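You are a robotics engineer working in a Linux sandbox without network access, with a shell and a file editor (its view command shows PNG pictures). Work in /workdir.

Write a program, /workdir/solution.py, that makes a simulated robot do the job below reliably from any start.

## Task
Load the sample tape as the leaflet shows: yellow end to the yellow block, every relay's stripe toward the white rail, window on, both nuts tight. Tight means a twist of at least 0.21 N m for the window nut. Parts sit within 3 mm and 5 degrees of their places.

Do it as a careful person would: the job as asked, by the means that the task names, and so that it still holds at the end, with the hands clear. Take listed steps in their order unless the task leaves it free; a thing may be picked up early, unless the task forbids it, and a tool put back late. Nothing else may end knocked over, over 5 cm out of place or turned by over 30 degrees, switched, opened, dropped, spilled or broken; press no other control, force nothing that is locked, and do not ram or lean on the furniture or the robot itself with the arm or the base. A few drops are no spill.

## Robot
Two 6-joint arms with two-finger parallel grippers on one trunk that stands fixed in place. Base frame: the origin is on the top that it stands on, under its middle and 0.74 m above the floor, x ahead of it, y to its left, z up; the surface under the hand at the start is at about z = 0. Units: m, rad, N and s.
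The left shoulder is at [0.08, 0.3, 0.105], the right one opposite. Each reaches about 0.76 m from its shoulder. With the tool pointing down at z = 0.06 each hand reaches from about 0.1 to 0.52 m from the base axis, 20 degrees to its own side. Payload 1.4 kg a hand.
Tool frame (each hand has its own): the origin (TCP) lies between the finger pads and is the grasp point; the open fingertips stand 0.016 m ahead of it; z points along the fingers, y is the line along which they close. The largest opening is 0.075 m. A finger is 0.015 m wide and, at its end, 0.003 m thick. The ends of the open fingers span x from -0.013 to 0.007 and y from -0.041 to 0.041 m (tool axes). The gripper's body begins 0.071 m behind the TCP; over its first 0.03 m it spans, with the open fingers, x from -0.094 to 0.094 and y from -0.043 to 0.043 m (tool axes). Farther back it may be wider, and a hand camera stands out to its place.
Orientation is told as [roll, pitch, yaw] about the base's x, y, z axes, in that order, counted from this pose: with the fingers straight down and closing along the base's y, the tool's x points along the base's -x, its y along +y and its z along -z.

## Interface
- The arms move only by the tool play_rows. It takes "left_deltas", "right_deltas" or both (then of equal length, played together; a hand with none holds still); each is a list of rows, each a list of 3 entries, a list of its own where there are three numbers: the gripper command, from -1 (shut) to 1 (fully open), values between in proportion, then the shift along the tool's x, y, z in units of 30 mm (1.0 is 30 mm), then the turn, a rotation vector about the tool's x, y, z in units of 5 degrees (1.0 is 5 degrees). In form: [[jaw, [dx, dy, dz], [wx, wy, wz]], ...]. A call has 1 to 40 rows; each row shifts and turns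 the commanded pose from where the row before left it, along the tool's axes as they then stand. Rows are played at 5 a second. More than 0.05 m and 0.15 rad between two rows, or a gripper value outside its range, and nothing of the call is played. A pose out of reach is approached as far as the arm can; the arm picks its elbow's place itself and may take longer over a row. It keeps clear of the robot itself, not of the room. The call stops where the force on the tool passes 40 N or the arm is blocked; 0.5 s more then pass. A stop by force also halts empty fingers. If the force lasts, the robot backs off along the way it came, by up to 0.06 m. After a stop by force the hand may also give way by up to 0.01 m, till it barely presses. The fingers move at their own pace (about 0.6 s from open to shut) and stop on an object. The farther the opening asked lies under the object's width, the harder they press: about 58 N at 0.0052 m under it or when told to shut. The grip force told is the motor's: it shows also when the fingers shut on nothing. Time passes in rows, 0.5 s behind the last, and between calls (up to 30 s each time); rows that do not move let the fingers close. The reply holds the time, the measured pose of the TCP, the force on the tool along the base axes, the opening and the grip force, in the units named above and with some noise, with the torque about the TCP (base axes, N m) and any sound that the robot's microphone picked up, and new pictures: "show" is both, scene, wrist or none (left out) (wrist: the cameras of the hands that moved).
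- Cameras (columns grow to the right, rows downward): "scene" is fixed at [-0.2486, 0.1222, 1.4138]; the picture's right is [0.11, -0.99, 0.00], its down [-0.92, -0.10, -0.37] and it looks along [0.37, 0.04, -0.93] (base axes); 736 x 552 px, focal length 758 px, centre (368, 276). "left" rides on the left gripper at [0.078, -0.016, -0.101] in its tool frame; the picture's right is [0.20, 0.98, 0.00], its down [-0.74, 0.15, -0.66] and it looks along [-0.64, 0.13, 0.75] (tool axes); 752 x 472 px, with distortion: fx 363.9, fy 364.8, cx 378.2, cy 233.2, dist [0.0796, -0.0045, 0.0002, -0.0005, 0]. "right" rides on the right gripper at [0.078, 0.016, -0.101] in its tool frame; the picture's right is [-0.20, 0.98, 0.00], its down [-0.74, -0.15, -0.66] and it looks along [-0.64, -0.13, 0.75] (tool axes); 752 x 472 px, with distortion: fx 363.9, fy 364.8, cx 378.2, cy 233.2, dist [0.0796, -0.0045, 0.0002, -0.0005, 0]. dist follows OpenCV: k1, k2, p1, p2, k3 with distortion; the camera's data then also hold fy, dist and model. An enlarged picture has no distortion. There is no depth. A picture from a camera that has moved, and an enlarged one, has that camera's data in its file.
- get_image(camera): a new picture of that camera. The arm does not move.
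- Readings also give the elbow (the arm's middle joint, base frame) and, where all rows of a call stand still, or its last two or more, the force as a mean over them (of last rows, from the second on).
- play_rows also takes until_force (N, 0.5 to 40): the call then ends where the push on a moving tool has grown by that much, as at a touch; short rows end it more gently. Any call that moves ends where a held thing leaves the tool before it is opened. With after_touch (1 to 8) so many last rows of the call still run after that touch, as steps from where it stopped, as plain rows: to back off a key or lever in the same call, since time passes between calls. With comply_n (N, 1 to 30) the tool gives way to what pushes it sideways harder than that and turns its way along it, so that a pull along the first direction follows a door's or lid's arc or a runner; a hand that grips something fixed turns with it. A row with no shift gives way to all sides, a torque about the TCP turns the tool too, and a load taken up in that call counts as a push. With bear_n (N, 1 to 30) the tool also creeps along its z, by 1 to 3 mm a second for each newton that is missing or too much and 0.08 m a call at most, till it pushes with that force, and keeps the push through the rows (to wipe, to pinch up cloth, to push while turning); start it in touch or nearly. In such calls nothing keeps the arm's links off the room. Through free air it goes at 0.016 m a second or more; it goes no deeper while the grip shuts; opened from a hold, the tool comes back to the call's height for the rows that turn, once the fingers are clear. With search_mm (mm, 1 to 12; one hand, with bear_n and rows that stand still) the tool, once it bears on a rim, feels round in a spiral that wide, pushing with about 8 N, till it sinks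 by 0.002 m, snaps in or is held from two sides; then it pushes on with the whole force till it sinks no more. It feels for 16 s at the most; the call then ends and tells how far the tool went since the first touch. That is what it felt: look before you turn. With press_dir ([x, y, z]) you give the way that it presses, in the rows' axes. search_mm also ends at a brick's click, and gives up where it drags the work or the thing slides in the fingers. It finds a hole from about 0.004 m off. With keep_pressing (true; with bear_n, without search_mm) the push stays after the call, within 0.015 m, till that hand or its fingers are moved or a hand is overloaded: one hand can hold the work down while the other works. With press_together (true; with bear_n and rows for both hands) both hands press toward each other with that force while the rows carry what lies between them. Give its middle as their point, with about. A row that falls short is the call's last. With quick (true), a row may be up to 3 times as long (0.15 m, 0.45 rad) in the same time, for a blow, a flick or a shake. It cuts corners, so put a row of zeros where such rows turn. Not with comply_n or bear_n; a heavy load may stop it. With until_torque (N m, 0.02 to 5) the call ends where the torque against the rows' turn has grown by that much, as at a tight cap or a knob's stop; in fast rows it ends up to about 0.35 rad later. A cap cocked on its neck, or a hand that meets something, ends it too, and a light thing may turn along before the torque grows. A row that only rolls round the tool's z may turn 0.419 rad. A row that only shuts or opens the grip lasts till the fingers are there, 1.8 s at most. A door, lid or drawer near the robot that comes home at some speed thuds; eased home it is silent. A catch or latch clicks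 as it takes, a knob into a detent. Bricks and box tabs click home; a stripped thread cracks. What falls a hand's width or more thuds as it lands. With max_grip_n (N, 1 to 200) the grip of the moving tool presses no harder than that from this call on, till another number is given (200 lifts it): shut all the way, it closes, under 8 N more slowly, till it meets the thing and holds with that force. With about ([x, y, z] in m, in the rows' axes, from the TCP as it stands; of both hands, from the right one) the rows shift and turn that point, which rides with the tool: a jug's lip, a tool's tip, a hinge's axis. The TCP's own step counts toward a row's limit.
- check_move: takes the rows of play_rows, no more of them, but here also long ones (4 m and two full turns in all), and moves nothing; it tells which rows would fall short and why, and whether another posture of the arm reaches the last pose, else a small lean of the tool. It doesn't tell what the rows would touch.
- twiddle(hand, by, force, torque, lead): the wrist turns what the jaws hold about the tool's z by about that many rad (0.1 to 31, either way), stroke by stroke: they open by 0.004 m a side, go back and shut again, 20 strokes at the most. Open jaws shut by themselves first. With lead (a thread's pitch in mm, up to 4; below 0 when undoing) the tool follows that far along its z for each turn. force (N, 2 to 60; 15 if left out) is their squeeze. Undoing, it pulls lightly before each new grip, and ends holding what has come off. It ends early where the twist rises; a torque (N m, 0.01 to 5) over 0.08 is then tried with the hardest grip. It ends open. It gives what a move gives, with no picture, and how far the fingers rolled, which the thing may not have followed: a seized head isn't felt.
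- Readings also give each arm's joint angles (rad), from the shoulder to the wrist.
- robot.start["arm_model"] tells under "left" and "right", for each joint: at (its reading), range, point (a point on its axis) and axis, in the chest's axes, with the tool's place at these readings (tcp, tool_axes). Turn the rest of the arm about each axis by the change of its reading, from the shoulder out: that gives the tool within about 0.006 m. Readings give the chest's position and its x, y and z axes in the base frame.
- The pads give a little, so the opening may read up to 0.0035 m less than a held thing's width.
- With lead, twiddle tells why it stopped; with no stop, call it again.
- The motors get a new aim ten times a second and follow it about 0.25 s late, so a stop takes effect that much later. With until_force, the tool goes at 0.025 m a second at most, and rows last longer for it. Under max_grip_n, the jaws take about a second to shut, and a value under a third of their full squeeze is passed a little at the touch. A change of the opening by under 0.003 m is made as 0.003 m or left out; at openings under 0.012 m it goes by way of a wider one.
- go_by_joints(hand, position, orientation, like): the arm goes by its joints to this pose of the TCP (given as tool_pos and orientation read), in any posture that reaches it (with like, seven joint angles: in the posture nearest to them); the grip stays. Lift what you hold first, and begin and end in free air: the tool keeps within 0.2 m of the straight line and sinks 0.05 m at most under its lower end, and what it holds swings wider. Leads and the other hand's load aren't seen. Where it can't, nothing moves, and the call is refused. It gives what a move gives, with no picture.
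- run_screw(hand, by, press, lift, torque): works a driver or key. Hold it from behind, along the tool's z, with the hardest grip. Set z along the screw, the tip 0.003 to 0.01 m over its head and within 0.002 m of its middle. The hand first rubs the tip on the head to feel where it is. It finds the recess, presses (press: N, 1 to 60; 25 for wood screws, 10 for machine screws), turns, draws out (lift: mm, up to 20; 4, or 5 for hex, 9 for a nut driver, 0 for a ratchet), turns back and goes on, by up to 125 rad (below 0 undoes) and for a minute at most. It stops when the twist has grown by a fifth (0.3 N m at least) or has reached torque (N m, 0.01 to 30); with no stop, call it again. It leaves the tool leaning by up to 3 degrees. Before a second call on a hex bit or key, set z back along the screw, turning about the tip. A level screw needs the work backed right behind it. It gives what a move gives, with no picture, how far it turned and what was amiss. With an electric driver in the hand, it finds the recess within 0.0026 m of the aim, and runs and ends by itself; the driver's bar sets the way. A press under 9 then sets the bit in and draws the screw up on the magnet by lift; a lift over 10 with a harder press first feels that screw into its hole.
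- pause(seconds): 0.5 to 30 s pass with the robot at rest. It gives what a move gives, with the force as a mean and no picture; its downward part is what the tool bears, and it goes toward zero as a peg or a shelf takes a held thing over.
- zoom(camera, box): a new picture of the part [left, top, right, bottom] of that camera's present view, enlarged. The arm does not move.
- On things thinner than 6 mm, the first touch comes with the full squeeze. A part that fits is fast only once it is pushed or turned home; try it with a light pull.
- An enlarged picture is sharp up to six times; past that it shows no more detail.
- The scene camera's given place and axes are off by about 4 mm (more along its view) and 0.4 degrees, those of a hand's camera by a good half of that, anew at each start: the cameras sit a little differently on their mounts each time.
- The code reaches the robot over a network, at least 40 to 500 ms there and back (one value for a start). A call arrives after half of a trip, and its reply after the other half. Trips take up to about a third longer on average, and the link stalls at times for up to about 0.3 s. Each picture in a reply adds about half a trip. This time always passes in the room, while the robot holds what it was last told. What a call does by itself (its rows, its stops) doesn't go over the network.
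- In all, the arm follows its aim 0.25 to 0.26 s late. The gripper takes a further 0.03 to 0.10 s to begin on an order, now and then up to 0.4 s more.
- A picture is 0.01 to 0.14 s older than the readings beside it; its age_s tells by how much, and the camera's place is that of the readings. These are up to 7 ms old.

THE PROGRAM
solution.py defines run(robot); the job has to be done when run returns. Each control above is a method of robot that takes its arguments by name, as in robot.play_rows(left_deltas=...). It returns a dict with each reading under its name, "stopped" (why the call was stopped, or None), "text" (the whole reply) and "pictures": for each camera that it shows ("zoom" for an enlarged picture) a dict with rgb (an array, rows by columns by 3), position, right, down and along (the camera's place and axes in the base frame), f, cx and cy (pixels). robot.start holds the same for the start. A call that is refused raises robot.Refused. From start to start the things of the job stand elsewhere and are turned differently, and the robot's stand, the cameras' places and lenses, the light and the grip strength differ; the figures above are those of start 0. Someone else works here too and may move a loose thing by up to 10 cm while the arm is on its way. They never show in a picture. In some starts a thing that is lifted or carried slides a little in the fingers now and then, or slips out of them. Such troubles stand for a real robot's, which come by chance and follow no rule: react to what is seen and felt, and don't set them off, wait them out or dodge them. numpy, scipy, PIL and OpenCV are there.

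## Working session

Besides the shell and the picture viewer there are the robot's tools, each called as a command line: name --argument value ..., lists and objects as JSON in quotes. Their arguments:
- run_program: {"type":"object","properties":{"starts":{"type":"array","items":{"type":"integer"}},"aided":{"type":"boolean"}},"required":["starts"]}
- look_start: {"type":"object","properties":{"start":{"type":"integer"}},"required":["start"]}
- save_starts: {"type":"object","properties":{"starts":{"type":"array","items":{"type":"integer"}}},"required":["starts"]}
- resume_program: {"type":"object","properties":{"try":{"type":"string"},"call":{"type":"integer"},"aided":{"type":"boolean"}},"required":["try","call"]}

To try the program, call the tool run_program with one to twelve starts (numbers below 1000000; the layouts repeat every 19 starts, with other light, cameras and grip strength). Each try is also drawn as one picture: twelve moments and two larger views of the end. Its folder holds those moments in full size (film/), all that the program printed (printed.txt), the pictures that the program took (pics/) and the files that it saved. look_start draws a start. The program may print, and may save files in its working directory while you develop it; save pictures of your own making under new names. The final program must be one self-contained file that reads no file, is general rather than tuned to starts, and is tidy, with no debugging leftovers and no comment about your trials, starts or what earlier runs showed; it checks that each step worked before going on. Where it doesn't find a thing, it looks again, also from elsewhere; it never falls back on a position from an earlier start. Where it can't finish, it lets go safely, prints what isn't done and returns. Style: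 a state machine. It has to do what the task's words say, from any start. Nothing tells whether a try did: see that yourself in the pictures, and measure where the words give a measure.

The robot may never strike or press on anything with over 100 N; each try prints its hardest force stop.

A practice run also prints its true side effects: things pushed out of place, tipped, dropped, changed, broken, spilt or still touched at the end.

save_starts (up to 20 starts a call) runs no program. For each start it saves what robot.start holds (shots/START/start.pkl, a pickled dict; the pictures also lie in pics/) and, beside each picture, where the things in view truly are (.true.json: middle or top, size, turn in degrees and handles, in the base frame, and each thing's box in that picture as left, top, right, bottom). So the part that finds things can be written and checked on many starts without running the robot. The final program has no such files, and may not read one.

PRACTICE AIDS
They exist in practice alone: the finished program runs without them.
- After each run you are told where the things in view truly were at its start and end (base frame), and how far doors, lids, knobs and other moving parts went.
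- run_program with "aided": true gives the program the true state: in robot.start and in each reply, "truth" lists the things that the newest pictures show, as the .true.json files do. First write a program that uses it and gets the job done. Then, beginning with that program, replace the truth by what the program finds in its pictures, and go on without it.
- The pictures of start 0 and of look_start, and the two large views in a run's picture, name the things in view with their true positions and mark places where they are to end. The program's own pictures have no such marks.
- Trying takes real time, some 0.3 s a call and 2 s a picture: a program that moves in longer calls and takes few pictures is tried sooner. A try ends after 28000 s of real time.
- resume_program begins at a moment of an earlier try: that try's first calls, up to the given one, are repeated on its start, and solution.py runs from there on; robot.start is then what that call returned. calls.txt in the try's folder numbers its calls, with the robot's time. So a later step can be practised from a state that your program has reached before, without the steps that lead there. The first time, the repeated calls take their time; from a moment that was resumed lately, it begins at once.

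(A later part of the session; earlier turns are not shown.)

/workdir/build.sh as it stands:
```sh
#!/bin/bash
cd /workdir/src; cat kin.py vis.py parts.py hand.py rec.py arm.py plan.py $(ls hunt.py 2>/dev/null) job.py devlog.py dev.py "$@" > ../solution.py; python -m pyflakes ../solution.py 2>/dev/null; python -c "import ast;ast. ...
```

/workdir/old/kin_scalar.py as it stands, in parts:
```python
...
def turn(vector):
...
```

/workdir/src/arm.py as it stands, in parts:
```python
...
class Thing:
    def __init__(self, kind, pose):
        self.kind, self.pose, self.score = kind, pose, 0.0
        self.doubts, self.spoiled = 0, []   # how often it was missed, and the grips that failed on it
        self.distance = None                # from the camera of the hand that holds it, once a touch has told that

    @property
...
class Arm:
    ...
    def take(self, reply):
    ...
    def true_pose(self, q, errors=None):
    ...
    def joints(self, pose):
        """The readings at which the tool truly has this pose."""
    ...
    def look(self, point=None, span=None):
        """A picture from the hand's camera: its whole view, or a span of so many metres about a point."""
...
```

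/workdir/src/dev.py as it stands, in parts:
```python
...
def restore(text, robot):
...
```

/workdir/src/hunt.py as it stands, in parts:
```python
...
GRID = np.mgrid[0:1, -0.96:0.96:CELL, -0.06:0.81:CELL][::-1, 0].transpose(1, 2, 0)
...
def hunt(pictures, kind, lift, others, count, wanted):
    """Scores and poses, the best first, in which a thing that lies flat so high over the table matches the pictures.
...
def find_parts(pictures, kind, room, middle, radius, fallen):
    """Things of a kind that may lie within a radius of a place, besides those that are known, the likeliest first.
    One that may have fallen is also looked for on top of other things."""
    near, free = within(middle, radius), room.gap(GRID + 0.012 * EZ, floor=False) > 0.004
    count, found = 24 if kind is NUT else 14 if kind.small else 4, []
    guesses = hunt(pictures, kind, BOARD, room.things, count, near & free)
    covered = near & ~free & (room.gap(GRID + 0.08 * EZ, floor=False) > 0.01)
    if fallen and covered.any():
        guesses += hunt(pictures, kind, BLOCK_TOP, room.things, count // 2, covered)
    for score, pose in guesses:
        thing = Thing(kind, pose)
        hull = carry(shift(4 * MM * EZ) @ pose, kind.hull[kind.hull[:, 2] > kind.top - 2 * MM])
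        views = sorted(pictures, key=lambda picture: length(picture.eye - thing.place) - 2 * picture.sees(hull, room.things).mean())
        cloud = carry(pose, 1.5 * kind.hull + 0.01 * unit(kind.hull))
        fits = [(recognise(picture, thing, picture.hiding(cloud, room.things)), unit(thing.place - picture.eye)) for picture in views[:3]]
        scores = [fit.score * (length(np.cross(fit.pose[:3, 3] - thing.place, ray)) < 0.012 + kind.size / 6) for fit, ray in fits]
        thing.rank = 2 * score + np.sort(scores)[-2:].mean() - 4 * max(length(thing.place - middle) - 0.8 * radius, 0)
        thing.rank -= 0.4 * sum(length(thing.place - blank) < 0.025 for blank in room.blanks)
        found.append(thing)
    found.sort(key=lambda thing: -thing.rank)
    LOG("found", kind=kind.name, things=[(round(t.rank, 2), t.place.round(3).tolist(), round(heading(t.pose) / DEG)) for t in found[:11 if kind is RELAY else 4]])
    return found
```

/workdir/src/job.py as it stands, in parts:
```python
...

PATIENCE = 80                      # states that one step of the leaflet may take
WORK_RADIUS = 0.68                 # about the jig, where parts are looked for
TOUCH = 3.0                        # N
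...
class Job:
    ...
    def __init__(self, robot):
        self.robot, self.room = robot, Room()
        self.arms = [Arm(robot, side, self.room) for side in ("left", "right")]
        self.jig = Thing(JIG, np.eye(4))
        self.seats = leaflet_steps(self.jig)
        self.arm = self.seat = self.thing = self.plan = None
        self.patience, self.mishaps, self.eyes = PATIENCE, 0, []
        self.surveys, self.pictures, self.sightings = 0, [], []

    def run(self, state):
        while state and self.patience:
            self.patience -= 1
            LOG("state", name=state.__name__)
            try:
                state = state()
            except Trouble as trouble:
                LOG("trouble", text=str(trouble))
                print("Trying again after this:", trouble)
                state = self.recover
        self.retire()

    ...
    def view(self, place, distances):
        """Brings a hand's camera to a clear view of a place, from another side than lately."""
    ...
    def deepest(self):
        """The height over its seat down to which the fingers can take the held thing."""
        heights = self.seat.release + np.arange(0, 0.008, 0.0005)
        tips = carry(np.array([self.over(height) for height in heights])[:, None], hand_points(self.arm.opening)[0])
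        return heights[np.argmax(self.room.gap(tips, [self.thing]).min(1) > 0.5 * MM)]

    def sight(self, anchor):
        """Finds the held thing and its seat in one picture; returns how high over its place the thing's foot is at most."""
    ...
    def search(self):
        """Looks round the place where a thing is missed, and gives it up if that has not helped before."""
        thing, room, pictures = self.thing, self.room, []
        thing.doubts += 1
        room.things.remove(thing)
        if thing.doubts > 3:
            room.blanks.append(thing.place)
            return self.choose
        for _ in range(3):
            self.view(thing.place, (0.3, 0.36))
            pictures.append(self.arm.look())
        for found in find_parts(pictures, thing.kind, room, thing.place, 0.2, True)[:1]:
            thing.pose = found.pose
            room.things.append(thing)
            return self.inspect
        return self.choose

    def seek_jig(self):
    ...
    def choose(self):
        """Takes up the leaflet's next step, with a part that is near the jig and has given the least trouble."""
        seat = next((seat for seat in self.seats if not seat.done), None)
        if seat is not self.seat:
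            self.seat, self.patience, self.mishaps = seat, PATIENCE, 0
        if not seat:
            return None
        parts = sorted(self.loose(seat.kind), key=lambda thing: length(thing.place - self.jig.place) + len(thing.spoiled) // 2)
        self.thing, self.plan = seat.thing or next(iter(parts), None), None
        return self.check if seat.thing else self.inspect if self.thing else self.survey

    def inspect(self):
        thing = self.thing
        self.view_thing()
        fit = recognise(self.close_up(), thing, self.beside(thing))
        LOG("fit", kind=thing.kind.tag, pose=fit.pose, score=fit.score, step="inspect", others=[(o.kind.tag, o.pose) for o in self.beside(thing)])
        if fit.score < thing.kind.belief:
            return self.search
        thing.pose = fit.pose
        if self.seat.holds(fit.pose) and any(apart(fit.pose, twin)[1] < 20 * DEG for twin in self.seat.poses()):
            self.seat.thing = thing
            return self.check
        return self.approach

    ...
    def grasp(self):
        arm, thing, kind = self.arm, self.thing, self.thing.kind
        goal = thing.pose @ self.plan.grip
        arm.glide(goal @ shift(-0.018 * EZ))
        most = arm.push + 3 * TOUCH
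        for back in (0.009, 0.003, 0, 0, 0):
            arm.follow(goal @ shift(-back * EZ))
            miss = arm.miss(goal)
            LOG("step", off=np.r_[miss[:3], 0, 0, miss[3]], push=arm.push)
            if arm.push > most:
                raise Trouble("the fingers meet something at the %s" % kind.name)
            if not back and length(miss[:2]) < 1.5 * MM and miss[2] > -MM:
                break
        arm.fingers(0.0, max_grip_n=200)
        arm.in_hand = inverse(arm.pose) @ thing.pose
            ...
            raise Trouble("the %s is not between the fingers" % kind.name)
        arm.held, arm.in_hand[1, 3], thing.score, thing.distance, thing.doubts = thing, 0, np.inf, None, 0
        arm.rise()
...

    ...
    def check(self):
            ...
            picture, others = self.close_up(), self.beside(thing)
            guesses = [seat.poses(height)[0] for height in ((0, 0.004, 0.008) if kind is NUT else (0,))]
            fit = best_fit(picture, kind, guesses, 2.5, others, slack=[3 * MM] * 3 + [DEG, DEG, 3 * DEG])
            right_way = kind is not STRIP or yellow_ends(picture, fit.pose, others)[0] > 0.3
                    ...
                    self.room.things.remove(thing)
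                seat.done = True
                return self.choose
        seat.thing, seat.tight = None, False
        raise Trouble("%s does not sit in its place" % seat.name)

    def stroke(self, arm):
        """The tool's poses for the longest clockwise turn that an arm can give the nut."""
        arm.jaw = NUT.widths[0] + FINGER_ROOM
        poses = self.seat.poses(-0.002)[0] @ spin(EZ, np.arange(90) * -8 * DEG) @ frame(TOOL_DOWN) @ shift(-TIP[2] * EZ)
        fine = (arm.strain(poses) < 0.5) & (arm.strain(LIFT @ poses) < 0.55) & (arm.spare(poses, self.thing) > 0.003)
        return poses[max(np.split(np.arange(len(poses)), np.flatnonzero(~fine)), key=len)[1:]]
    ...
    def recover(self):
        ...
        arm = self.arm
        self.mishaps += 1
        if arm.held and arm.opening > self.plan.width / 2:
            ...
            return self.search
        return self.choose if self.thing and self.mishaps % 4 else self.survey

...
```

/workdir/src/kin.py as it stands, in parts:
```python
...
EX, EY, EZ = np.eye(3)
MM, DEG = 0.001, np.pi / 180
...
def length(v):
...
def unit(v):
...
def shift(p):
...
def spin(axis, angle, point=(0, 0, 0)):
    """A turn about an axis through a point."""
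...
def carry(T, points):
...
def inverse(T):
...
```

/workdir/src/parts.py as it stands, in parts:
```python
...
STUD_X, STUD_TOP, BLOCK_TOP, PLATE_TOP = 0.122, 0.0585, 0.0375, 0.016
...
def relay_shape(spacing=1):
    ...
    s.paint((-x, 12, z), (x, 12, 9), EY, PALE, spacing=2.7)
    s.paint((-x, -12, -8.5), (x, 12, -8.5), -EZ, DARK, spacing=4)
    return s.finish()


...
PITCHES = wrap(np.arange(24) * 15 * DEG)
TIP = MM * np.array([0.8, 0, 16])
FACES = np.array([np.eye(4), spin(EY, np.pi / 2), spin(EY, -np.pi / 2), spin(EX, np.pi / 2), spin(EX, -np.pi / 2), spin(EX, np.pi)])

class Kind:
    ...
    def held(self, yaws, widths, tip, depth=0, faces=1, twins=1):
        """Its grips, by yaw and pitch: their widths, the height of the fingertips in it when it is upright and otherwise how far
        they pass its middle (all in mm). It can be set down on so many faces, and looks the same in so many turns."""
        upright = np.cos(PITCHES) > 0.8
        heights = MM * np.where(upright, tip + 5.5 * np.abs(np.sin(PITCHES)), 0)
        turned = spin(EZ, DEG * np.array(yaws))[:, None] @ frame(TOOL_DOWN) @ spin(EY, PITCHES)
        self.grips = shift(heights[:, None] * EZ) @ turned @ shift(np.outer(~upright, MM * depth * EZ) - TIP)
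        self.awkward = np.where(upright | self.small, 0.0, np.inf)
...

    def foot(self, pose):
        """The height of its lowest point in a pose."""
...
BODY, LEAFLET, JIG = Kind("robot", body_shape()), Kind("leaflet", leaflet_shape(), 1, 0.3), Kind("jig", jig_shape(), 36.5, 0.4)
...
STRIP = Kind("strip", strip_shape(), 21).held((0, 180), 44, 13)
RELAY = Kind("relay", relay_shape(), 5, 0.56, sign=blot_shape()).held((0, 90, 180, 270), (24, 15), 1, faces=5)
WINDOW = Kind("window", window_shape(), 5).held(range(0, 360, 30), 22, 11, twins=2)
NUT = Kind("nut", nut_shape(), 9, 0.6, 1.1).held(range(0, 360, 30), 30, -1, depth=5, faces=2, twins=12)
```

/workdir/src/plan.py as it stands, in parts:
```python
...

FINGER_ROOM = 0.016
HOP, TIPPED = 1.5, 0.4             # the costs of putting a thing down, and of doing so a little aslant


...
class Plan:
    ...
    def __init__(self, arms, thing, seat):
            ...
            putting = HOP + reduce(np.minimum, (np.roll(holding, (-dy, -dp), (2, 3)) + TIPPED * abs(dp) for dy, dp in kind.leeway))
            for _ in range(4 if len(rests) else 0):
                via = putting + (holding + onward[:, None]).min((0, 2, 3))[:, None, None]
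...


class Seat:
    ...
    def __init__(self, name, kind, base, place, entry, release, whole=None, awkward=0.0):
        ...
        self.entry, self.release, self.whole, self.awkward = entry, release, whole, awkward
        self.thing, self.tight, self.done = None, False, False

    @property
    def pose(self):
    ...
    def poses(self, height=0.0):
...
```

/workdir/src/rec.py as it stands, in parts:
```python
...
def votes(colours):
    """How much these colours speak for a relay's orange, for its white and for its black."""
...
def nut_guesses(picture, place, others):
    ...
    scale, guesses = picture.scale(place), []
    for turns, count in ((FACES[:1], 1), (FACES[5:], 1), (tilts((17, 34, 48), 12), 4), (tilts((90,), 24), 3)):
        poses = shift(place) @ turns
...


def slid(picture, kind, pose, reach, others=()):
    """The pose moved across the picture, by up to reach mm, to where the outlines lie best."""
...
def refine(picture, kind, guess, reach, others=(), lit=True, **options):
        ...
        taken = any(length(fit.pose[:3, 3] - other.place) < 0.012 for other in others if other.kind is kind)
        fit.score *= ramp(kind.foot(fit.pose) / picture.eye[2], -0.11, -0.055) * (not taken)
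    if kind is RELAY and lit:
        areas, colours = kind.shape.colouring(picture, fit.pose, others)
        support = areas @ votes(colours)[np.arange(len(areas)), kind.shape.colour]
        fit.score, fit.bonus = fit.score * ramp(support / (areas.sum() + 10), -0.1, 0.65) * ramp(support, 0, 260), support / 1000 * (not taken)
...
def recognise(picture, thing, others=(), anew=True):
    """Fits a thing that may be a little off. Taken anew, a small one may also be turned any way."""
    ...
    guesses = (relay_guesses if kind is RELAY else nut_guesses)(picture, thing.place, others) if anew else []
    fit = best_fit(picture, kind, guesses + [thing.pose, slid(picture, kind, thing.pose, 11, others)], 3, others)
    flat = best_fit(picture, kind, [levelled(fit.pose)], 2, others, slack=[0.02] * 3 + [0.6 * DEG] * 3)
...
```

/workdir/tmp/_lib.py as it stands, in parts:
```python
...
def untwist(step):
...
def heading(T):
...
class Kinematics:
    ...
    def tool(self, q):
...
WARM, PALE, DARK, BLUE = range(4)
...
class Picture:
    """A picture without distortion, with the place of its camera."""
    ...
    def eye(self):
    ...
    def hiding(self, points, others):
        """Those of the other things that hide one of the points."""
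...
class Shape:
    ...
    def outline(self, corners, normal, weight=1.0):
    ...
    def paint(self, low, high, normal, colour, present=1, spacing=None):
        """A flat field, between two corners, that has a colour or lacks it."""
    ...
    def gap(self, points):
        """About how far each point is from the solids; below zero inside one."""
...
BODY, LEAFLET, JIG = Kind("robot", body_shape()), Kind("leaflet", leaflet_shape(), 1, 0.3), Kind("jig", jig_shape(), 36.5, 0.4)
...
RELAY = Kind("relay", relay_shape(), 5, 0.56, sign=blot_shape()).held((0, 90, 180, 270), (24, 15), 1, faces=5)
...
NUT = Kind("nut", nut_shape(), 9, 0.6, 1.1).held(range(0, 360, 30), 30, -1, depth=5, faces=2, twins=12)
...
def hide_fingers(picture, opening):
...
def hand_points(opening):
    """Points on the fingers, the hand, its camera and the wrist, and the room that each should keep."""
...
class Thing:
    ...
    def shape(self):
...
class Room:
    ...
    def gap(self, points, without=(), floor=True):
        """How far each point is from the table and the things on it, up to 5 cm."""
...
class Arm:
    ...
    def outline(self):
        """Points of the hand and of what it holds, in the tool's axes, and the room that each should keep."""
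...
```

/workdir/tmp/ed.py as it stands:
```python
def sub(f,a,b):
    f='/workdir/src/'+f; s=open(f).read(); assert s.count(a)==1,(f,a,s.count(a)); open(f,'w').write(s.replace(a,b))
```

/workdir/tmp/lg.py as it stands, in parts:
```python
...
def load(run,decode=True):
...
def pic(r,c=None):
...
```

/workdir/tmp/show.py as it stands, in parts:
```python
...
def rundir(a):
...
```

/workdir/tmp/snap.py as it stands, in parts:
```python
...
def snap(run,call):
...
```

```bash
cd /workdir/tmp && cat > e1.py <<'E'
from ed import sub
# relay underside
sub('parts.py',"""    s.paint((-x, -12, -8.5), (x, 12, -8.5), -EZ, DARK, spacing=4)
""","""    for pin in (-8.8, -2.9, 2.9, 8.8):
        s.outline([(-7.5, pin - 0.5, -9), (7.5, pin - 0.5, -9), (7.5, pin + 0.5, -9), (-7.5, pin + 0.5, -9)], -EZ, 0.7)
    s.paint((-x, -9, -8.5), (x, 9, -8.5), -EZ, DARK, spacing=5.5)
""")
sub('parts.py',"FACES = np.array([np.eye(4), spin(EY, np.pi / 2), spin(EY, -np.pi / 2), spin(EX, np.pi / 2), spin(EX, -np.pi / 2), spin(EX, np.pi)])",
 "FACES = spin(np.array([EX, EX, EY, EY, EX, EX]), DEG * np.array([0, 180, 90, -90, 90, -90]))   # the ways to lie on a face")
sub('parts.py',"(24, 15), 1, faces=5)","(24, 15), 1, faces=6)")
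sub('parts.py',"depth=5, faces=2, twins=12)","depth=5, faces=3, twins=12)")
sub('parts.py',"""        heights = MM * np.where(upright, tip + 5.5 * np.abs(np.sin(PITCHES)), 0)""","""        heights = MM * np.where(upright, tip + 5.5 * np.abs(np.sin(PITCHES)) + depth * np.cos(PITCHES), 0)""")
sub('parts.py',"shift(np.outer(~upright, MM * depth * EZ) - TIP)","shift(MM * depth * EZ - TIP)")
sub('parts.py',"""their widths, the height of the fingertips in it when it is upright and otherwise how far
        they pass its middle (all in mm).""","""their widths, the height of the fingertips in it when it is upright, and how far they
        pass its middle (all in mm).""")
sub('rec.py',"((FACES[:1], 1), (FACES[5:], 1),","((FACES[:1], 1), (FACES[1:2], 1),")
sub('rec.py',"kind.foot(fit.pose) / picture.eye[2], -0.11","kind.foot(fit.pose) / max(picture.eye[2], 0.2), -0.11")
sub('rec.py',"guesses + [thing.pose, slid(picture, kind, thing.pose, 11, others)], 3, others)","guesses + [slid(picture, kind, thing.pose, reach, others) for reach in (2, 11, 22)], 3, others)")
sub('rec.py',"support = areas @ votes(colours)[np.arange(len(areas)), kind.shape.colour]","support = areas @ (votes(colours) * [1, 1, 3])[np.arange(len(areas)), kind.shape.colour]")
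sub('plan.py',"for _ in range(4 if len(rests) else 0):","for _ in range(5 if len(rests) else 0):")
# find_parts
sub('hunt.py',"""    One that may have fallen is also looked for on top of other things.\"\"\"""","""    One that may have fallen is also looked for on top of the jig.\"\"\"""")
sub('hunt.py',"""    covered = near & ~free & (room.gap(GRID + 0.08 * EZ, floor=False) > 0.01)
    if fallen and covered.any():
        guesses += hunt(pictures, kind, BLOCK_TOP, room.things, count // 2, covered)
""","""    covered = near & (JIG.shape.gap(carry(inverse(room.things[1].pose), GRID + 0.012 * EZ)) < 0.004)
    if fallen and covered.any():
        guesses += [(score - 0.1, pose) for score, pose in hunt(pictures, kind, BLOCK_TOP, room.things, count // 2, covered)]
    known = np.array([thing.place for thing in room.things if thing.kind is kind]).reshape(-1, 3)

    def proof(picture, thing):
        \"\"\"How well a picture bears a thing out, unless it shows another on that line of sight.\"\"\"
        fit = recognise(picture, thing, picture.hiding(carry(thing.pose, 1.5 * kind.hull + 0.01 * unit(kind.hull)), room.things))
        aside = length(np.cross(np.vstack([thing.place, known]) - picture.eye, unit(fit.pose[:3, 3] - picture.eye)))
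        return fit.score * (aside[0] < 0.012 + kind.size / 6 and aside[1:].min(initial=1) > 0.011)

""")
sub('hunt.py',"""        cloud = carry(pose, 1.5 * kind.hull + 0.01 * unit(kind.hull))
        fits = [(recognise(picture, thing, picture.hiding(cloud, room.things)), unit(thing.place - picture.eye)) for picture in views[:3]]
        scores = [fit.score * (length(np.cross(fit.pose[:3, 3] - thing.place, ray)) < 0.012 + kind.size / 6) for fit, ray in fits]
        thing.rank = 2 * score + np.sort(scores)[-2:].mean() - 4 * max(length(thing.place - middle) - 0.8 * radius, 0)
""","""        thing.rank = 2 * score + np.sort([proof(picture, thing) for picture in views[:3]])[-2:].mean()
        thing.rank -= 4 * max(length(thing.place - middle) - 0.8 * radius, 0)
""")
E
python e1.py; sed -n 1,60p ../src/kin.py
cat > sr.py <<'E'
"""python sr.py k k k : reruns find_parts on logged searches"""
from snap import *
import time
def picture(s):
    P=Picture(pic(s['r'])); P.pose=s['pose']; P.tool=s['tool']; hide_fingers(P,s['opening']); return P
for k in map(int,sys.argv[1:]):
    o=pickle.load(open('srch/%d.pkl'%k,'rb')); job=restore(o['text'],None); room=job.room; room.blanks=[]
    P=[picture(s) for s in o['shots']]; t0=time.process_time()
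    if o['state']=='search':
        room.things.remove(job.thing); F=find_parts(P,job.thing.kind,room,job.thing.place,0.2,True); kind=job.thing.kind
    else:
        kind=job.seat.kind; seated=[s.thing for s in job.seats]; room.things[2:]=[t for t in room.things[2:] if t in seated or t.kind is not kind]
        F=find_parts(P,kind,room,job.jig.place,WORK_RADIUS,True)
    print(k,o['run'],o['call'],o['state'],kind.name,'%.0fs'%(time.process_time()-t0),' '.join('%.2f(%d %d %d)'%(t.rank,*(t.place*1000)) for t in F[:5]),flush=True)
E
(python sr.py 0 2 5 29 31 36 40 57 > sr1.txt 2>&1 &  python sr.py 69 70 71 72 74 77 58 61 63 > sr2.txt 2>&1; wait); cat sr1.txt sr2.txt
```

```text
from contextlib import suppress
from functools import lru_cache, reduce

import cv2
import numpy as np
from numpy.lib.stride_tricks import sliding_window_view
from scipy.optimize import least_squares
from scipy.spatial.transform import Rotation

# ---------------------------------------------------------------- geometry
# Poses are 4 x 4 matrices. The helpers also take stacks of vectors and of poses.

EX, EY, EZ = np.eye(3)
MM, DEG = 0.001, np.pi / 180
TOOL_DOWN = np.diag([-1.0, 1.0, -1.0])


def length(v):
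    return np.linalg.norm(v, axis=-1)


def unit(v):
    return np.asarray(v, float) / np.maximum(length(v), 1e-12)[..., None]


def dot(a, b):
    return (a * b).sum(-1)


def wrap(angle):
    return (angle + np.pi) % (2 * np.pi) - np.pi


def around(angle):
    return np.stack([np.cos(angle), np.sin(angle), 0.0 * angle], -1)


def angle_about(axis, a, b):
    return np.arctan2(dot(axis, np.cross(a, b)), dot(a, b) - dot(a, axis) * dot(b, axis))


def frame(R=np.eye(3), p=(0, 0, 0)):
    p = np.asarray(p, float)
    T = np.zeros(np.broadcast_shapes(R.shape[:-2], p.shape[:-1]) + (4, 4))
    T[..., :3, :3], T[..., :3, 3], T[..., 3, 3] = R, p, 1
    return T


def shift(p):
    return frame(p=p)


def spin(axis, angle, point=(0, 0, 0)):
    """A turn about an axis through a point."""
    vector = np.asarray(angle, float)[..., None] * axis
    R = Rotation.from_rotvec(vector.reshape(-1, 3)).as_matrix().reshape(vector.shape + (3,))
    return frame(R, point - rotate(R, point))


def rotate(T, vectors):
0 20_40 238 search relay 17s 1.09(339 -149 13) 0.23(267 -8 46) 0.21(246 -17 13) 0.14(219 -170 13) 0.13(297 -8 46)
2 20_40 393 search relay 18s 0.88(333 123 13) 0.57(261 255 46) 0.41(351 132 13) 0.38(276 225 46) 0.29(279 147 46)
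5 20_40 527 survey relay 26s 0.51(279 72 46) 0.48(339 123 13) 0.43(708 -110 13) 0.43(717 438 13) 0.25(705 -197 13)
29 20_42 142 search relay 18s 0.62(294 332 46) 0.58(426 300 13) 0.44(444 315 13) 0.05(249 336 46) 0.04(264 354 46)
31 20_42 212 search relay 17s 1.12(276 9 13) 0.79(222 -126 13) 0.15(282 -164 13) 0.14(363 -50 13) 0.12(237 -107 13)
36 20_42 768 search nut 30s 1.17(345 324 13) 0.82(483 411 13) 0.76(510 417 13) 0.73(468 396 13) 0.66(180 438 13)
40 20_42 995 survey nut 34s 1.17(603 -59 13) 0.75(708 -95 13) 0.68(714 -128 13) 0.67(198 690 13) 0.62(282 219 46)
57 20_44 581 search nut 42s 1.23(357 153 13) 0.80(291 33 46) 0.69(291 54 46) 0.66(483 96 13) 0.65(291 165 46)
69 20_47 151 search relay 17s 0.68(354 96 13) 0.50(336 86 13) 0.41(204 291 13) 0.39(270 285 46) 0.39(249 270 46)
70 20_47 159 search relay 16s 0.79(345 84 13) 0.43(339 63 13) 0.41(363 92 13) 0.30(270 276 46) 0.28(438 -44 13)
71 20_47 167 search relay 12s 0.85(477 -110 13) 0.77(495 -120 13) 0.60(351 66 13) 0.57(357 86 13) 0.23(450 -50 13)
72 20_47 329 search relay 11s 1.09(303 -173 13) 0.17(393 -284 13) 0.16(459 -123 13) 0.14(363 -263 13) 0.09(230 -224 13)
74 20_47 513 survey relay 25s 0.62(351 86 13) 0.58(246 267 46) 0.42(732 435 13) 0.37(671 -123 13) 0.27(768 432 13)
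77 20_47 588 search relay 20s 1.01(342 84 13) 0.86(351 102 13) 0.68(246 261 46) 0.53(222 135 46) 0.21(264 276 46)
58 20_44 626 search nut 30s 0.89(294 -56 13) 0.80(294 30 46) 0.79(312 153 46) 0.79(228 279 13) 0.74(258 -53 13)
61 20_44 709 search nut 31s 1.01(288 243 13) 0.81(312 153 46) 0.76(228 273 13) 0.60(357 209 13) 0.56(288 80 46)
63 20_44 726 search nut 32s 0.78(312 153 46) 0.65(279 279 13) 0.54(285 174 46) 0.53(246 207 46) 0.53(297 213 46)
```

```bash
cd /workdir/tmp && cat > e2.py <<'E'
from ed import sub
sub('arm.py',"""        self.doubts, self.spoiled = 0, []   # how often it was missed, and the grips that failed on it
        self.distance = None                # from the camera of the hand that holds it, once a touch has told that
""","""        self.spoiled = []        # the grips that failed on it
        self.distance = None     # from the camera of the hand that holds it, once a touch has told that
""")
sub('plan.py',"self.thing, self.tight, self.done = None, False, False","self.thing, self.tight, self.done = None, False, False\n        self.patience, self.mishaps = PATIENCE, 0")
sub('plan.py',"FINGER_ROOM = 0.016\n","FINGER_ROOM = 0.016\nPATIENCE = 120                     # states that one step of the leaflet may take\n")
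sub('job.py',"PATIENCE = 80                      # states that one step of the leaflet may take\n","")
sub('job.py',"""        self.arm = self.seat = self.thing = self.plan = None
        self.patience, self.mishaps, self.eyes = PATIENCE, 0, []
        self.surveys, self.pictures, self.sightings = 0, [], []
""","""        self.seat, self.arm, self.thing, self.plan = self.seats[0], None, None, None
        self.surveys, self.pictures, self.sightings, self.eyes = 0, [], [], []
        self.missed, self.leads = [], []   # where the thing in hand was searched for, and the poses that are still to be inspected
""")
sub('job.py',"""        while state and self.patience:
            self.patience -= 1
""","""        while state and self.seat.patience:
            self.seat.patience -= 1
""")
sub('job.py','''        """Looks round the place where a thing is missed, and gives it up if that has not helped before."""
        thing, room, pictures = self.thing, self.room, []
        thing.doubts += 1
        room.things.remove(thing)
        if thing.doubts > 3:
            room.blanks.append(thing.place)
            return self.choose
        for _ in range(3):
            self.view(thing.place, (0.3, 0.36))
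            pictures.append(self.arm.look())
        for found in find_parts(pictures, thing.kind, room, thing.place, 0.2, True)[:1]:
            thing.pose = found.pose
            room.things.append(thing)
            return self.inspect
        return self.choose
''','''        """Looks round the place where a thing is missed, twice at most, and has the likeliest places inspected in turn."""
        thing, room, pictures = self.thing, self.room, []
        room.things.remove(thing)
        if not self.leads and len(self.missed) < 2:
            self.missed.append(thing.place)
            for _ in range(3):
                self.view(self.missed[0], (0.3, 0.36))
                pictures.append(self.arm.look())
            self.leads = [found.pose for found in find_parts(pictures, thing.kind, room, self.missed[0], 0.2, True)[:3]]
        if not self.leads:
            return self.choose
        thing.pose = self.leads.pop(0)
        room.things.append(thing)
        return self.inspect
''')
sub('job.py',"""        seat = next((seat for seat in self.seats if not seat.done), None)
        if seat is not self.seat:
            self.seat, self.patience, self.mishaps = seat, PATIENCE, 0
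        if not seat:
            return None
""","""        if all(seat.done for seat in self.seats):
            return None
        self.seat = seat = next(seat for seat in self.seats if not seat.done)
""")
sub('job.py',"""        self.thing, self.plan = seat.thing or next(iter(parts), None), None
""","""        self.thing, self.plan, self.missed, self.leads = seat.thing or next(iter(parts), None), None, [], []
""")
sub('job.py',"""        if fit.score < thing.kind.belief:
            return self.search
        thing.pose = fit.pose
""","""        if fit.score < thing.kind.belief:
            self.room.blanks.append(thing.place)
            return self.search
        thing.pose, self.missed, self.leads = fit.pose, [], []
""")
sub('job.py',"arm.held, arm.in_hand[1, 3], thing.score, thing.distance, thing.doubts = thing, 0, np.inf, None, 0","arm.held, arm.in_hand[1, 3], thing.score, thing.distance = thing, 0, np.inf, None")
sub('job.py',"self.mishaps += 1","self.seat.mishaps += 1")
sub('job.py',"self.thing and self.mishaps % 4","self.thing and self.seat.mishaps % 4")
sub('job.py',"min(1) > 0.5 * MM)]","min(1) > 2 * MM)]")
sub('job.py',"""            guesses = [seat.poses(height)[0] for height in ((0, 0.004, 0.008) if kind is NUT else (0,))]
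""","""            guesses = seat.poses()[0] @ shift(np.outer((0, 4, 8, -4, -8), MM * (EZ if kind is NUT else EX)))
""")
sub('job.py',"""                seat.done = True
                return self.choose
        seat.thing, seat.tight = None, False
""","""                seat.done = True
                if kind is RELAY and all(other.done for other in self.seats if other.kind is RELAY):
                    # Fingers that work in the strip can drag it, so it is checked once more before the window covers it.
                    seat.base.done, self.jig.kind = False, JIG
                    self.room.things.append(seat.base.thing)
                return self.choose
        seat.thing, seat.tight = None, False
        for other in self.seats:
            other.done &= other.base is not seat
""")
E
python e2.py; cat > lf.py <<'E'
"""closest approach of the hand to the leaflet, by call"""
from snap import *
run=sys.argv[1]; job=snap(run,int(sys.argv[2])); leaf=[t for t in job.room.things if t.kind is LEAFLET][0]; print(leaf.place, heading(leaf.pose)/DEG)
n=0; out=[]; arms={a.side:a for a in job.arms}; prev={}
for nm,kw,r in load(rundir(run)):
    if nm=='note': 
        if kw['what']=='leaflet': print(kw['call'],kw['scores'],kw['pose'][:3,3].round(4),round(heading(kw['pose'])/DEG,1))
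        continue
    if nm!='start': n+=1
    if 'left_tool_pos' not in r: continue
    for s,a in arms.items():
        a.take(r); q0=prev.get(s,a.q); prev[s]=a.q
        if s+'_deltas' in kw:
            T=a.kin.tool(q0); Ts=[]
            for j,d,w in kw[s+'_deltas']:
                T=T@untwist(np.r_[np.array(d)*.03,np.array(w)*5*DEG]); Ts.append(T)
            Q=a.kin.joints(np.array(Ts)); P=a.true_pose(Q); pts=hand_points(max(a.opening,0.03))[0]
            g=leaf.shape.gap(carry(inverse(leaf.pose)@P[:,None],pts))
            el=np.array(r[s+'_elbow'])
            out.append((g.min(),n,s,len(Ts),int(np.argmin(g.min(1))),pts[np.argmin(g.min(0))].round(3),r[s+'_contact_force']))
for o in sorted(out,key=lambda o:o[0])[:10]: print('%.0f'%(o[0]*1000),*o[1:])
E
python lf.py 20_47 200
```

```text
snapshot 191 insert
[ 0.5  0.2 -0. ] -92.02552699013363
52 [0.65, 0.56, 0.5] [ 0.5  0.2  0. ] -90.4
78 [0.68, 0.54, 0.54] [ 0.5  0.2 -0. ] -92.0
562 [0.7, 0.51, 0.53] [ 0.5  0.2 -0. ] -90.7
646 [0.68, 0.53, 0.48] [ 0.5  0.2 -0. ] -90.7
726 [0.68, 0.52, 0.53] [ 0.5  0.2 -0. ] -90.8
806 [0.7, 0.53, 0.5] [ 0.5  0.2 -0. ] -90.6
882 [0.67, 0.53, 0.48] [ 0.5  0.2 -0. ] -90.6
958 [0.69, 0.51, 0.55] [ 0.5  0.2 -0. ] -90.7
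7 378 right 1 0 [-0.1 -0.  -0.1] [1.1, 0.3, -0.6]
7 379 right 1 0 [-0.1 -0.  -0.1] [-1.7, -1.4, -0.9]
8 259 right 10 0 [-0.1 -0.  -0.1] [0.8, 0.6, 0.6]
9 256 right 1 0 [-0.1 -0.  -0.1] [-0.4, -0.7, 2.4]
9 377 right 2 1 [-0.1 -0.  -0.1] [3.4, 1.3, -0.4]
9 257 right 4 0 [-0.1 -0.  -0.1] [-0.6, -0.2, -0.9]
11 376 right 2 1 [-0.1 -0.  -0.1] [1.9, 0.8, 0.5]
12 380 right 1 0 [-0.1 -0.  -0.1] [-0.1, -0.2, 0.8]
12 375 right 2 1 [-0.1 -0.  -0.1] [2.7, 1.3, 1.1]
12 250 right 21 19 [-0.1 -0.  -0.1] [-0.7, 0.6, 0.3]
```

```bash
cd /workdir/tmp && python show.py 20_47 245 262 | cut -c1-140; python show.py 20_47 368 384 | cut -c1-140; python show.py 20_47 424 445 | cut -c1-160; cat p1.py
```

```text
245 460s  FILLED_JIG (235 168 -0 y-98 t1) score=0.73 wide
245 460s  STRIP (235 168 15 y-98 t1) score=0.83 pockets off[0.1 -0.0 15.8|-0.0 0.0 -0.0]
246 460s  RELAY (243 229 28 y-98 t0) score=0.85 check off[-1.6 -0.8 2.6|-0.1 -0.0 0.1] right_way=True
246 460s  choose
246 460s  inspect
248 464s  RELAY (451 -67 4 y58 t91) score=0.81 inspect
248 464s  approach
248 464s plan right choice=(1, 2, 17) cost=5.18 rest(310 -0 8 y-126 t90)
251 478s  RELAY (453 -68 3 y30 t90) score=0.74 approach
251 478s  grasp
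253 481s step off[-0.2 0.8 -13.8|0.0 0.0 -0.0] push=1.20
254 482s step off[-2.0 0.8 -4.2|0.0 0.0 0.0] push=1.60
255 483s step off[-0.2 0.5 0.0|0.0 0.0 -0.0] push=1.70
256 484s closed opening=23.1 width=24.0 off[-0.4 0.6 -0.4|-0.1 0.7 0.1]
258 486s  RELAY (449 -72 30 y43 t94) score=0.82 held off[1.6 0.3 -2.4|0.4 2.9 0.2]
258 486s  set_down
260 490s step off[-1.6 -0.4 -26.4|0.0 0.0 0.8] push=0.50
261 491s step off[0.4 0.2 -12.6|0.0 0.0 -0.1] push=-0.60
262 492s step off[0.3 0.1 -11.7|0.0 0.0 -0.3] push=7.30
368 648s  FILLED_JIG (234 169 -1 y-98 t0) score=0.78 wide
368 648s  STRIP (234 169 15 y-98 t0) score=0.82 pockets off[-0.0 0.0 15.9|-0.0 -0.0 0.0]
369 648s  RELAY (235 180 29 y-98 t1) score=0.86 check off[0.9 -1.4 3.1|0.4 -0.4 -0.1] right_way=True
369 648s  choose
369 648s  inspect
372 655s  RELAY (480 -125 5 y-69 t1) score=0.79 inspect
372 655s  approach
372 655s plan right choice=(1, 2, 23) cost=0.88 rest=None
374 664s  RELAY (483 -125 5 y-69 t1) score=0.78 approach
374 664s  grasp
376 666s step off[-2.0 1.8 -8.9|0.0 0.0 -0.3] push=0.50
377 667s step off[0.5 2.1 0.6|0.0 0.0 -0.0] push=-0.40
378 668s step off[1.3 1.0 0.6|0.0 0.0 -0.0] push=-0.60
379 669s step off[0.8 0.0 -0.1|0.0 0.0 0.0] push=-0.90
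380 670s closed opening=22.7 width=24.0 off[1.4 1.6 4.2|0.2 -0.2 -0.1]
382 671s  RELAY (486 -123 45 y-69 t1) score=0.84 held off[-0.2 0.1 3.7|1.1 -0.3 0.4]
382 671s  bring
384 675s  RELAY (235 156 82 y-98 t1) score=0.78 held off[-0.2 0.1 3.6|1.2 -0.4 0.5]
424 737s found relay things=[(np.float64(1.06), [0.231, -0.243, 0.012], 0), (np.float64(0.79), [0.24, -0.225, 0.012], 0), (np.float64(0.55), [0.369, -0.282, 0.0
424 737s  inspect
426 747s  RELAY (232 -238 19 y-8 t1) score=0.74 inspect
426 747s  approach
426 747s plan right choice=(1, 1, 23) cost=1.48 rest=None
428 749s  RELAY (232 -237 19 y-8 t1) score=0.81 approach
428 749s  grasp
430 752s step off[0.6 2.3 -8.5|0.0 0.0 -0.1] push=0.20
431 753s step off[-0.3 -0.2 -2.8|0.0 0.0 -0.1] push=0.20
432 754s step off[-0.8 -0.5 0.1|0.0 0.0 -0.2] push=0.40
433 755s closed opening=14.8 width=15.0 off[0.1 0.1 -0.6|-0.0 -0.2 0.2]
435 756s  RELAY (231 -238 50 y-8 t1) score=0.81 held off[-0.6 -0.1 -0.1|-0.2 -0.3 0.2]
435 756s  bring
435 756s trouble this grip does not reach the place of relay 6
435 756s  recover
435 756s  put_aside
436 758s  set_down
438 763s step off[-0.7 -0.8 -24.3|0.0 0.0 -0.5] push=1.10
439 764s step off[-0.1 0.2 -12.4|0.0 0.0 -0.1] push=1.50
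440 766s step off[-0.5 -0.5 -7.3|0.0 0.0 0.2] push=0.50
441 766s step off[-0.1 -0.7 -7.1|0.0 0.0 0.1] push=6.00
443 769s  inspect
445 771s  RELAY (130 -21 12 y-0 t1) score=0.77 inspect
445 771s  approach
445 771s plan left choice=(0, 0, 0) cost=0.63 rest=None
from lg import *
import time
G=lib('kin','vis','parts','hand','rec','arm','plan'); globals().update(G)
from ds import R0
KINDS = {"tape jig": JIG, "carrier strip": STRIP, "relay": RELAY, "jig window": WINDOW, "window nut": NUT, "leaflet": LEAFLET}
def true_thing(t):
    k = KINDS[t["name"]]; c = np.array(t["centre"]); R = spin(EZ, t["yaw"] * DEG)
    if k.small: R=R@spin(EY,t['tilt']*DEG)
    off = {JIG: (0, 0, -c[2]), STRIP: (0, 0, -.0105), WINDOW: (0, 0, -.0125), LEAFLET: (0, -.0965, -c[2])}.get(k, (0, 0, 0))
    return Thing(k, shift(c) @ R @ shift(off))
for i in range(19):
    st=pickle.load(open(f'/workdir/shots/{i}/start.pkl','rb')); room=Room(); arms=[Arm(R0(st),s,room) for s in('left','right')]
    room.things+=[true_thing(t) for t in truth(i) if t['name'] in KINDS]
    jig=[t for t in room.things if t.kind is JIG]
    if not jig: print(i,'no jig'); continue
    jig=jig[0]; loose=[t for t in room.things if t.kind in(STRIP,RELAY,WINDOW,NUT)]; out=[]; t0=time.time()
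    for seat in leaflet_steps(jig):
        c=[t for t in loose if t.kind is seat.kind]
        if not c: out.append('-'); continue
        t=max(c,key=lambda t:t.place[1]); loose.remove(t); s=seat.kind.name[0].upper()
        for hop in range(4):
            p=Plan(arms,t,seat); s+='%s%d'%(p.arm.side[0],round(PITCHES[p.choice[2]]/DEG))
            if not np.isfinite(p.cost): s+='!!!(%.2f,%.2f)'%tuple(t.place[:2]); break
            if p.rest is None: s+='(%.1f)'%p.cost; break
            t.pose=levelled(p.rest); t.pose[2,3]-=t.kind.foot(t.pose); s+='>'
        t.pose=seat.poses()[0]; seat.thing=t; out.append(s)
    print(i,' '.join(out),'%.0fs'%(time.time()-t0))
```

```bash
cd /workdir/tmp && python show.py 20_44 | grep -n -B12 -A6 "out of reach" | cut -c1-260 | head -60
```

```text
78-129 298s step off[-0.4 0.0 -1.7|0.0 0.0 -0.0] push=0.50
79-130 300s step off[-0.2 0.2 0.1|0.0 0.0 0.1] push=1.30
80-130 300s miss off[0.5 0.2 -0.0|0.0 -0.6 -0.1]
81-132 302s  check
82-134 304s  JIG (294 94 1 y-89 t0) score=0.71 wide
83-135 304s  STRIP (294 94 16 y-89 t0) score=0.87 check off[-0.3 -0.2 -0.3|-0.2 -0.1 0.1] right_way=False
84-137 308s  JIG (294 95 1 y-89 t0) score=0.66 wide
85-138 308s  STRIP (294 95 16 y-89 t0) score=0.89 check off[0.2 -0.1 -1.1|-0.1 -0.2 0.1] right_way=False
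86-140 311s  JIG (294 93 0 y-89 t0) score=0.76 wide
87-141 311s  STRIP (294 94 16 y-89 t0) score=0.92 check off[-0.2 0.1 -0.2|-0.1 0.0 0.2] right_way=True
88-141 311s  choose
89-141 311s  inspect
90:142 314s trouble left arm: out of reach
91-142 314s  recover
92-144 317s  choose
93-144 317s  inspect
94-147 320s  RELAY (221 113 11 y9 t1) score=0.75 inspect
95-147 320s  approach
96-147 320s plan left choice=(0, 0, 0) cost=0.29 rest=None
```

```bash
cd /workdir/tmp && python - <<'E'
from u1 import *
n=0
for nm,kw,r in load(rundir('20_44')):
    if nm not in('note','start'):
        n+=1
        if n in(139,142,143): print(n,nm,len(kw.get('left_deltas',[])),r['text'][:900],'\n')
E
python show.py -p 20_44 135,138,141 3 0.6; grep -h right_way <(for r in ../runs/019_* ../runs/020_*; do python show.py $(basename $r | sed 's/^0//; s/start//'); done) | grep STRIP | awk '{print $NF}' | sort | uniq -c
```

```text
139 play_rows 9 time: 311.4
left_tool_pos: [0.2225, 0.1062, 0.1386]
left_orientation: [0.309, 0.679, -2.672]
left_contact_force: [-0.2, -2.2, 0.3]
left_wrist_torque: [0.03, 0.04, -0.01]
left_opening: 0.0749
left_grasp_force: 0.1
left_joint angles: [1.475, -0.239, 0.0, 2.265, 1.03, 2.302, -1.34]
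left_elbow: [0.0562, 0.342, 0.361]
right_tool_pos: [0.3066, -0.3835, 0.2895]
right_orientation: [0.644, 0.176, -1.654]
right_contact_force: [0.0, 0.3, 0.2]
right_wrist_torque: [-0.02, 0.01, -0.01]
right_opening: 0.0749
right_grasp_force: 0.0
right_joint angles: [-0.785, -0.278, 0.0, 1.59, 1.395, 1.052, 1.045]
right_elbow: [0.023, -0.263, 0.3591]
left joints allow a turn about the tool's z of: [0.698, -3.665]
chest position: [0.0, 0.0001, 0.1051]
chest axes: [[1.0, 0.0, 0.0], [0.0, 1.0, 0.0], [0.0, 0.0, 1.0]] 

142 play_rows 4 time: 314.2
left_tool_pos: [0.1674, 0.1098, 0.1133]
left_orientation: [0.337, 0.674, -2.665]
left_contact_force: [0.2, 0.3, -0.5]
left_wrist_torque: [-0.02, -0.02, -0.04]
left_opening: 0.0749
left_grasp_force: 0.2
left_joint angles: [1.744, -0.168, 0.0, 2.314, 1.119, 2.304, -0.993]
left_elbow: [0.064, 0.324, 0.3649]
left hand out of reach, approached as far as the arm can: row 3 (row 3: the arm would meet the robot's body; short by 0.011 m and 0.0 rad)
right_tool_pos: [0.3066, -0.3835, 0.2895]
right_orientation: [0.644, 0.176, -1.654]
right_contact_force: [-0.2, 0.2, -0.6]
right_wrist_torque: [-0.02, 0.03, -0.05]
right_opening: 0.0749
right_grasp_force: 0.1
right_joint angles: [-0.785, -0.278, 0.0, 1.59, 1.395, 1.052, 1.045]
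right_elbow: [0.023, -0.263, 0.3591]
left joints allow a turn about the tool's z of: [1.047, 0.0]
chest position: [0.0, 0.0001, 0.1051]
chest axes: [[1.0, 0.0, 0.0], 

143 play_rows 1 time: 315.3
left_tool_pos: [0.1675, 0.1098, 0.1133]
left_orientation: [0.337, 0.674, -2.665]
left_contact_force: [0.0, -0.7, 0.6]
left_mean force: [0.4, 0.02, 0.14]
left_wrist_torque: [0.02, 0.0, -0.03]
left_opening: 0.0749
left_grasp_force: 0.1
left_joint angles: [1.744, -0.168, 0.0, 2.316, 1.119, 2.304, -0.993]
left_elbow: [0.064, 0.324, 0.3649]
right_tool_pos: [0.3066, -0.3835, 0.2895]
right_orientation: [0.644, 0.176, -1.654]
right_contact_force: [0.2, -0.5, 0.4]
right_mean force: [0.25, 0.1, -0.14]
right_wrist_torque: [0.01, -0.01, 0.0]
right_opening: 0.0749
right_grasp_force: 0.2
right_joint angles: [-0.785, -0.278, 0.0, 1.59, 1.395, 1.052, 1.045]
right_elbow: [0.023, -0.263, 0.3591]
left joints allow a turn about the tool's z of: [1.047, 0.0]
chest position: [0.0, 0.0001, 0.1051]
chest axes: [[1.0, 0.0, 0.0], [0.0, 1.0, 0.0], [0.0, 0.0, 1.0]] 

      6 right_way=False
     14 right_way=True
```

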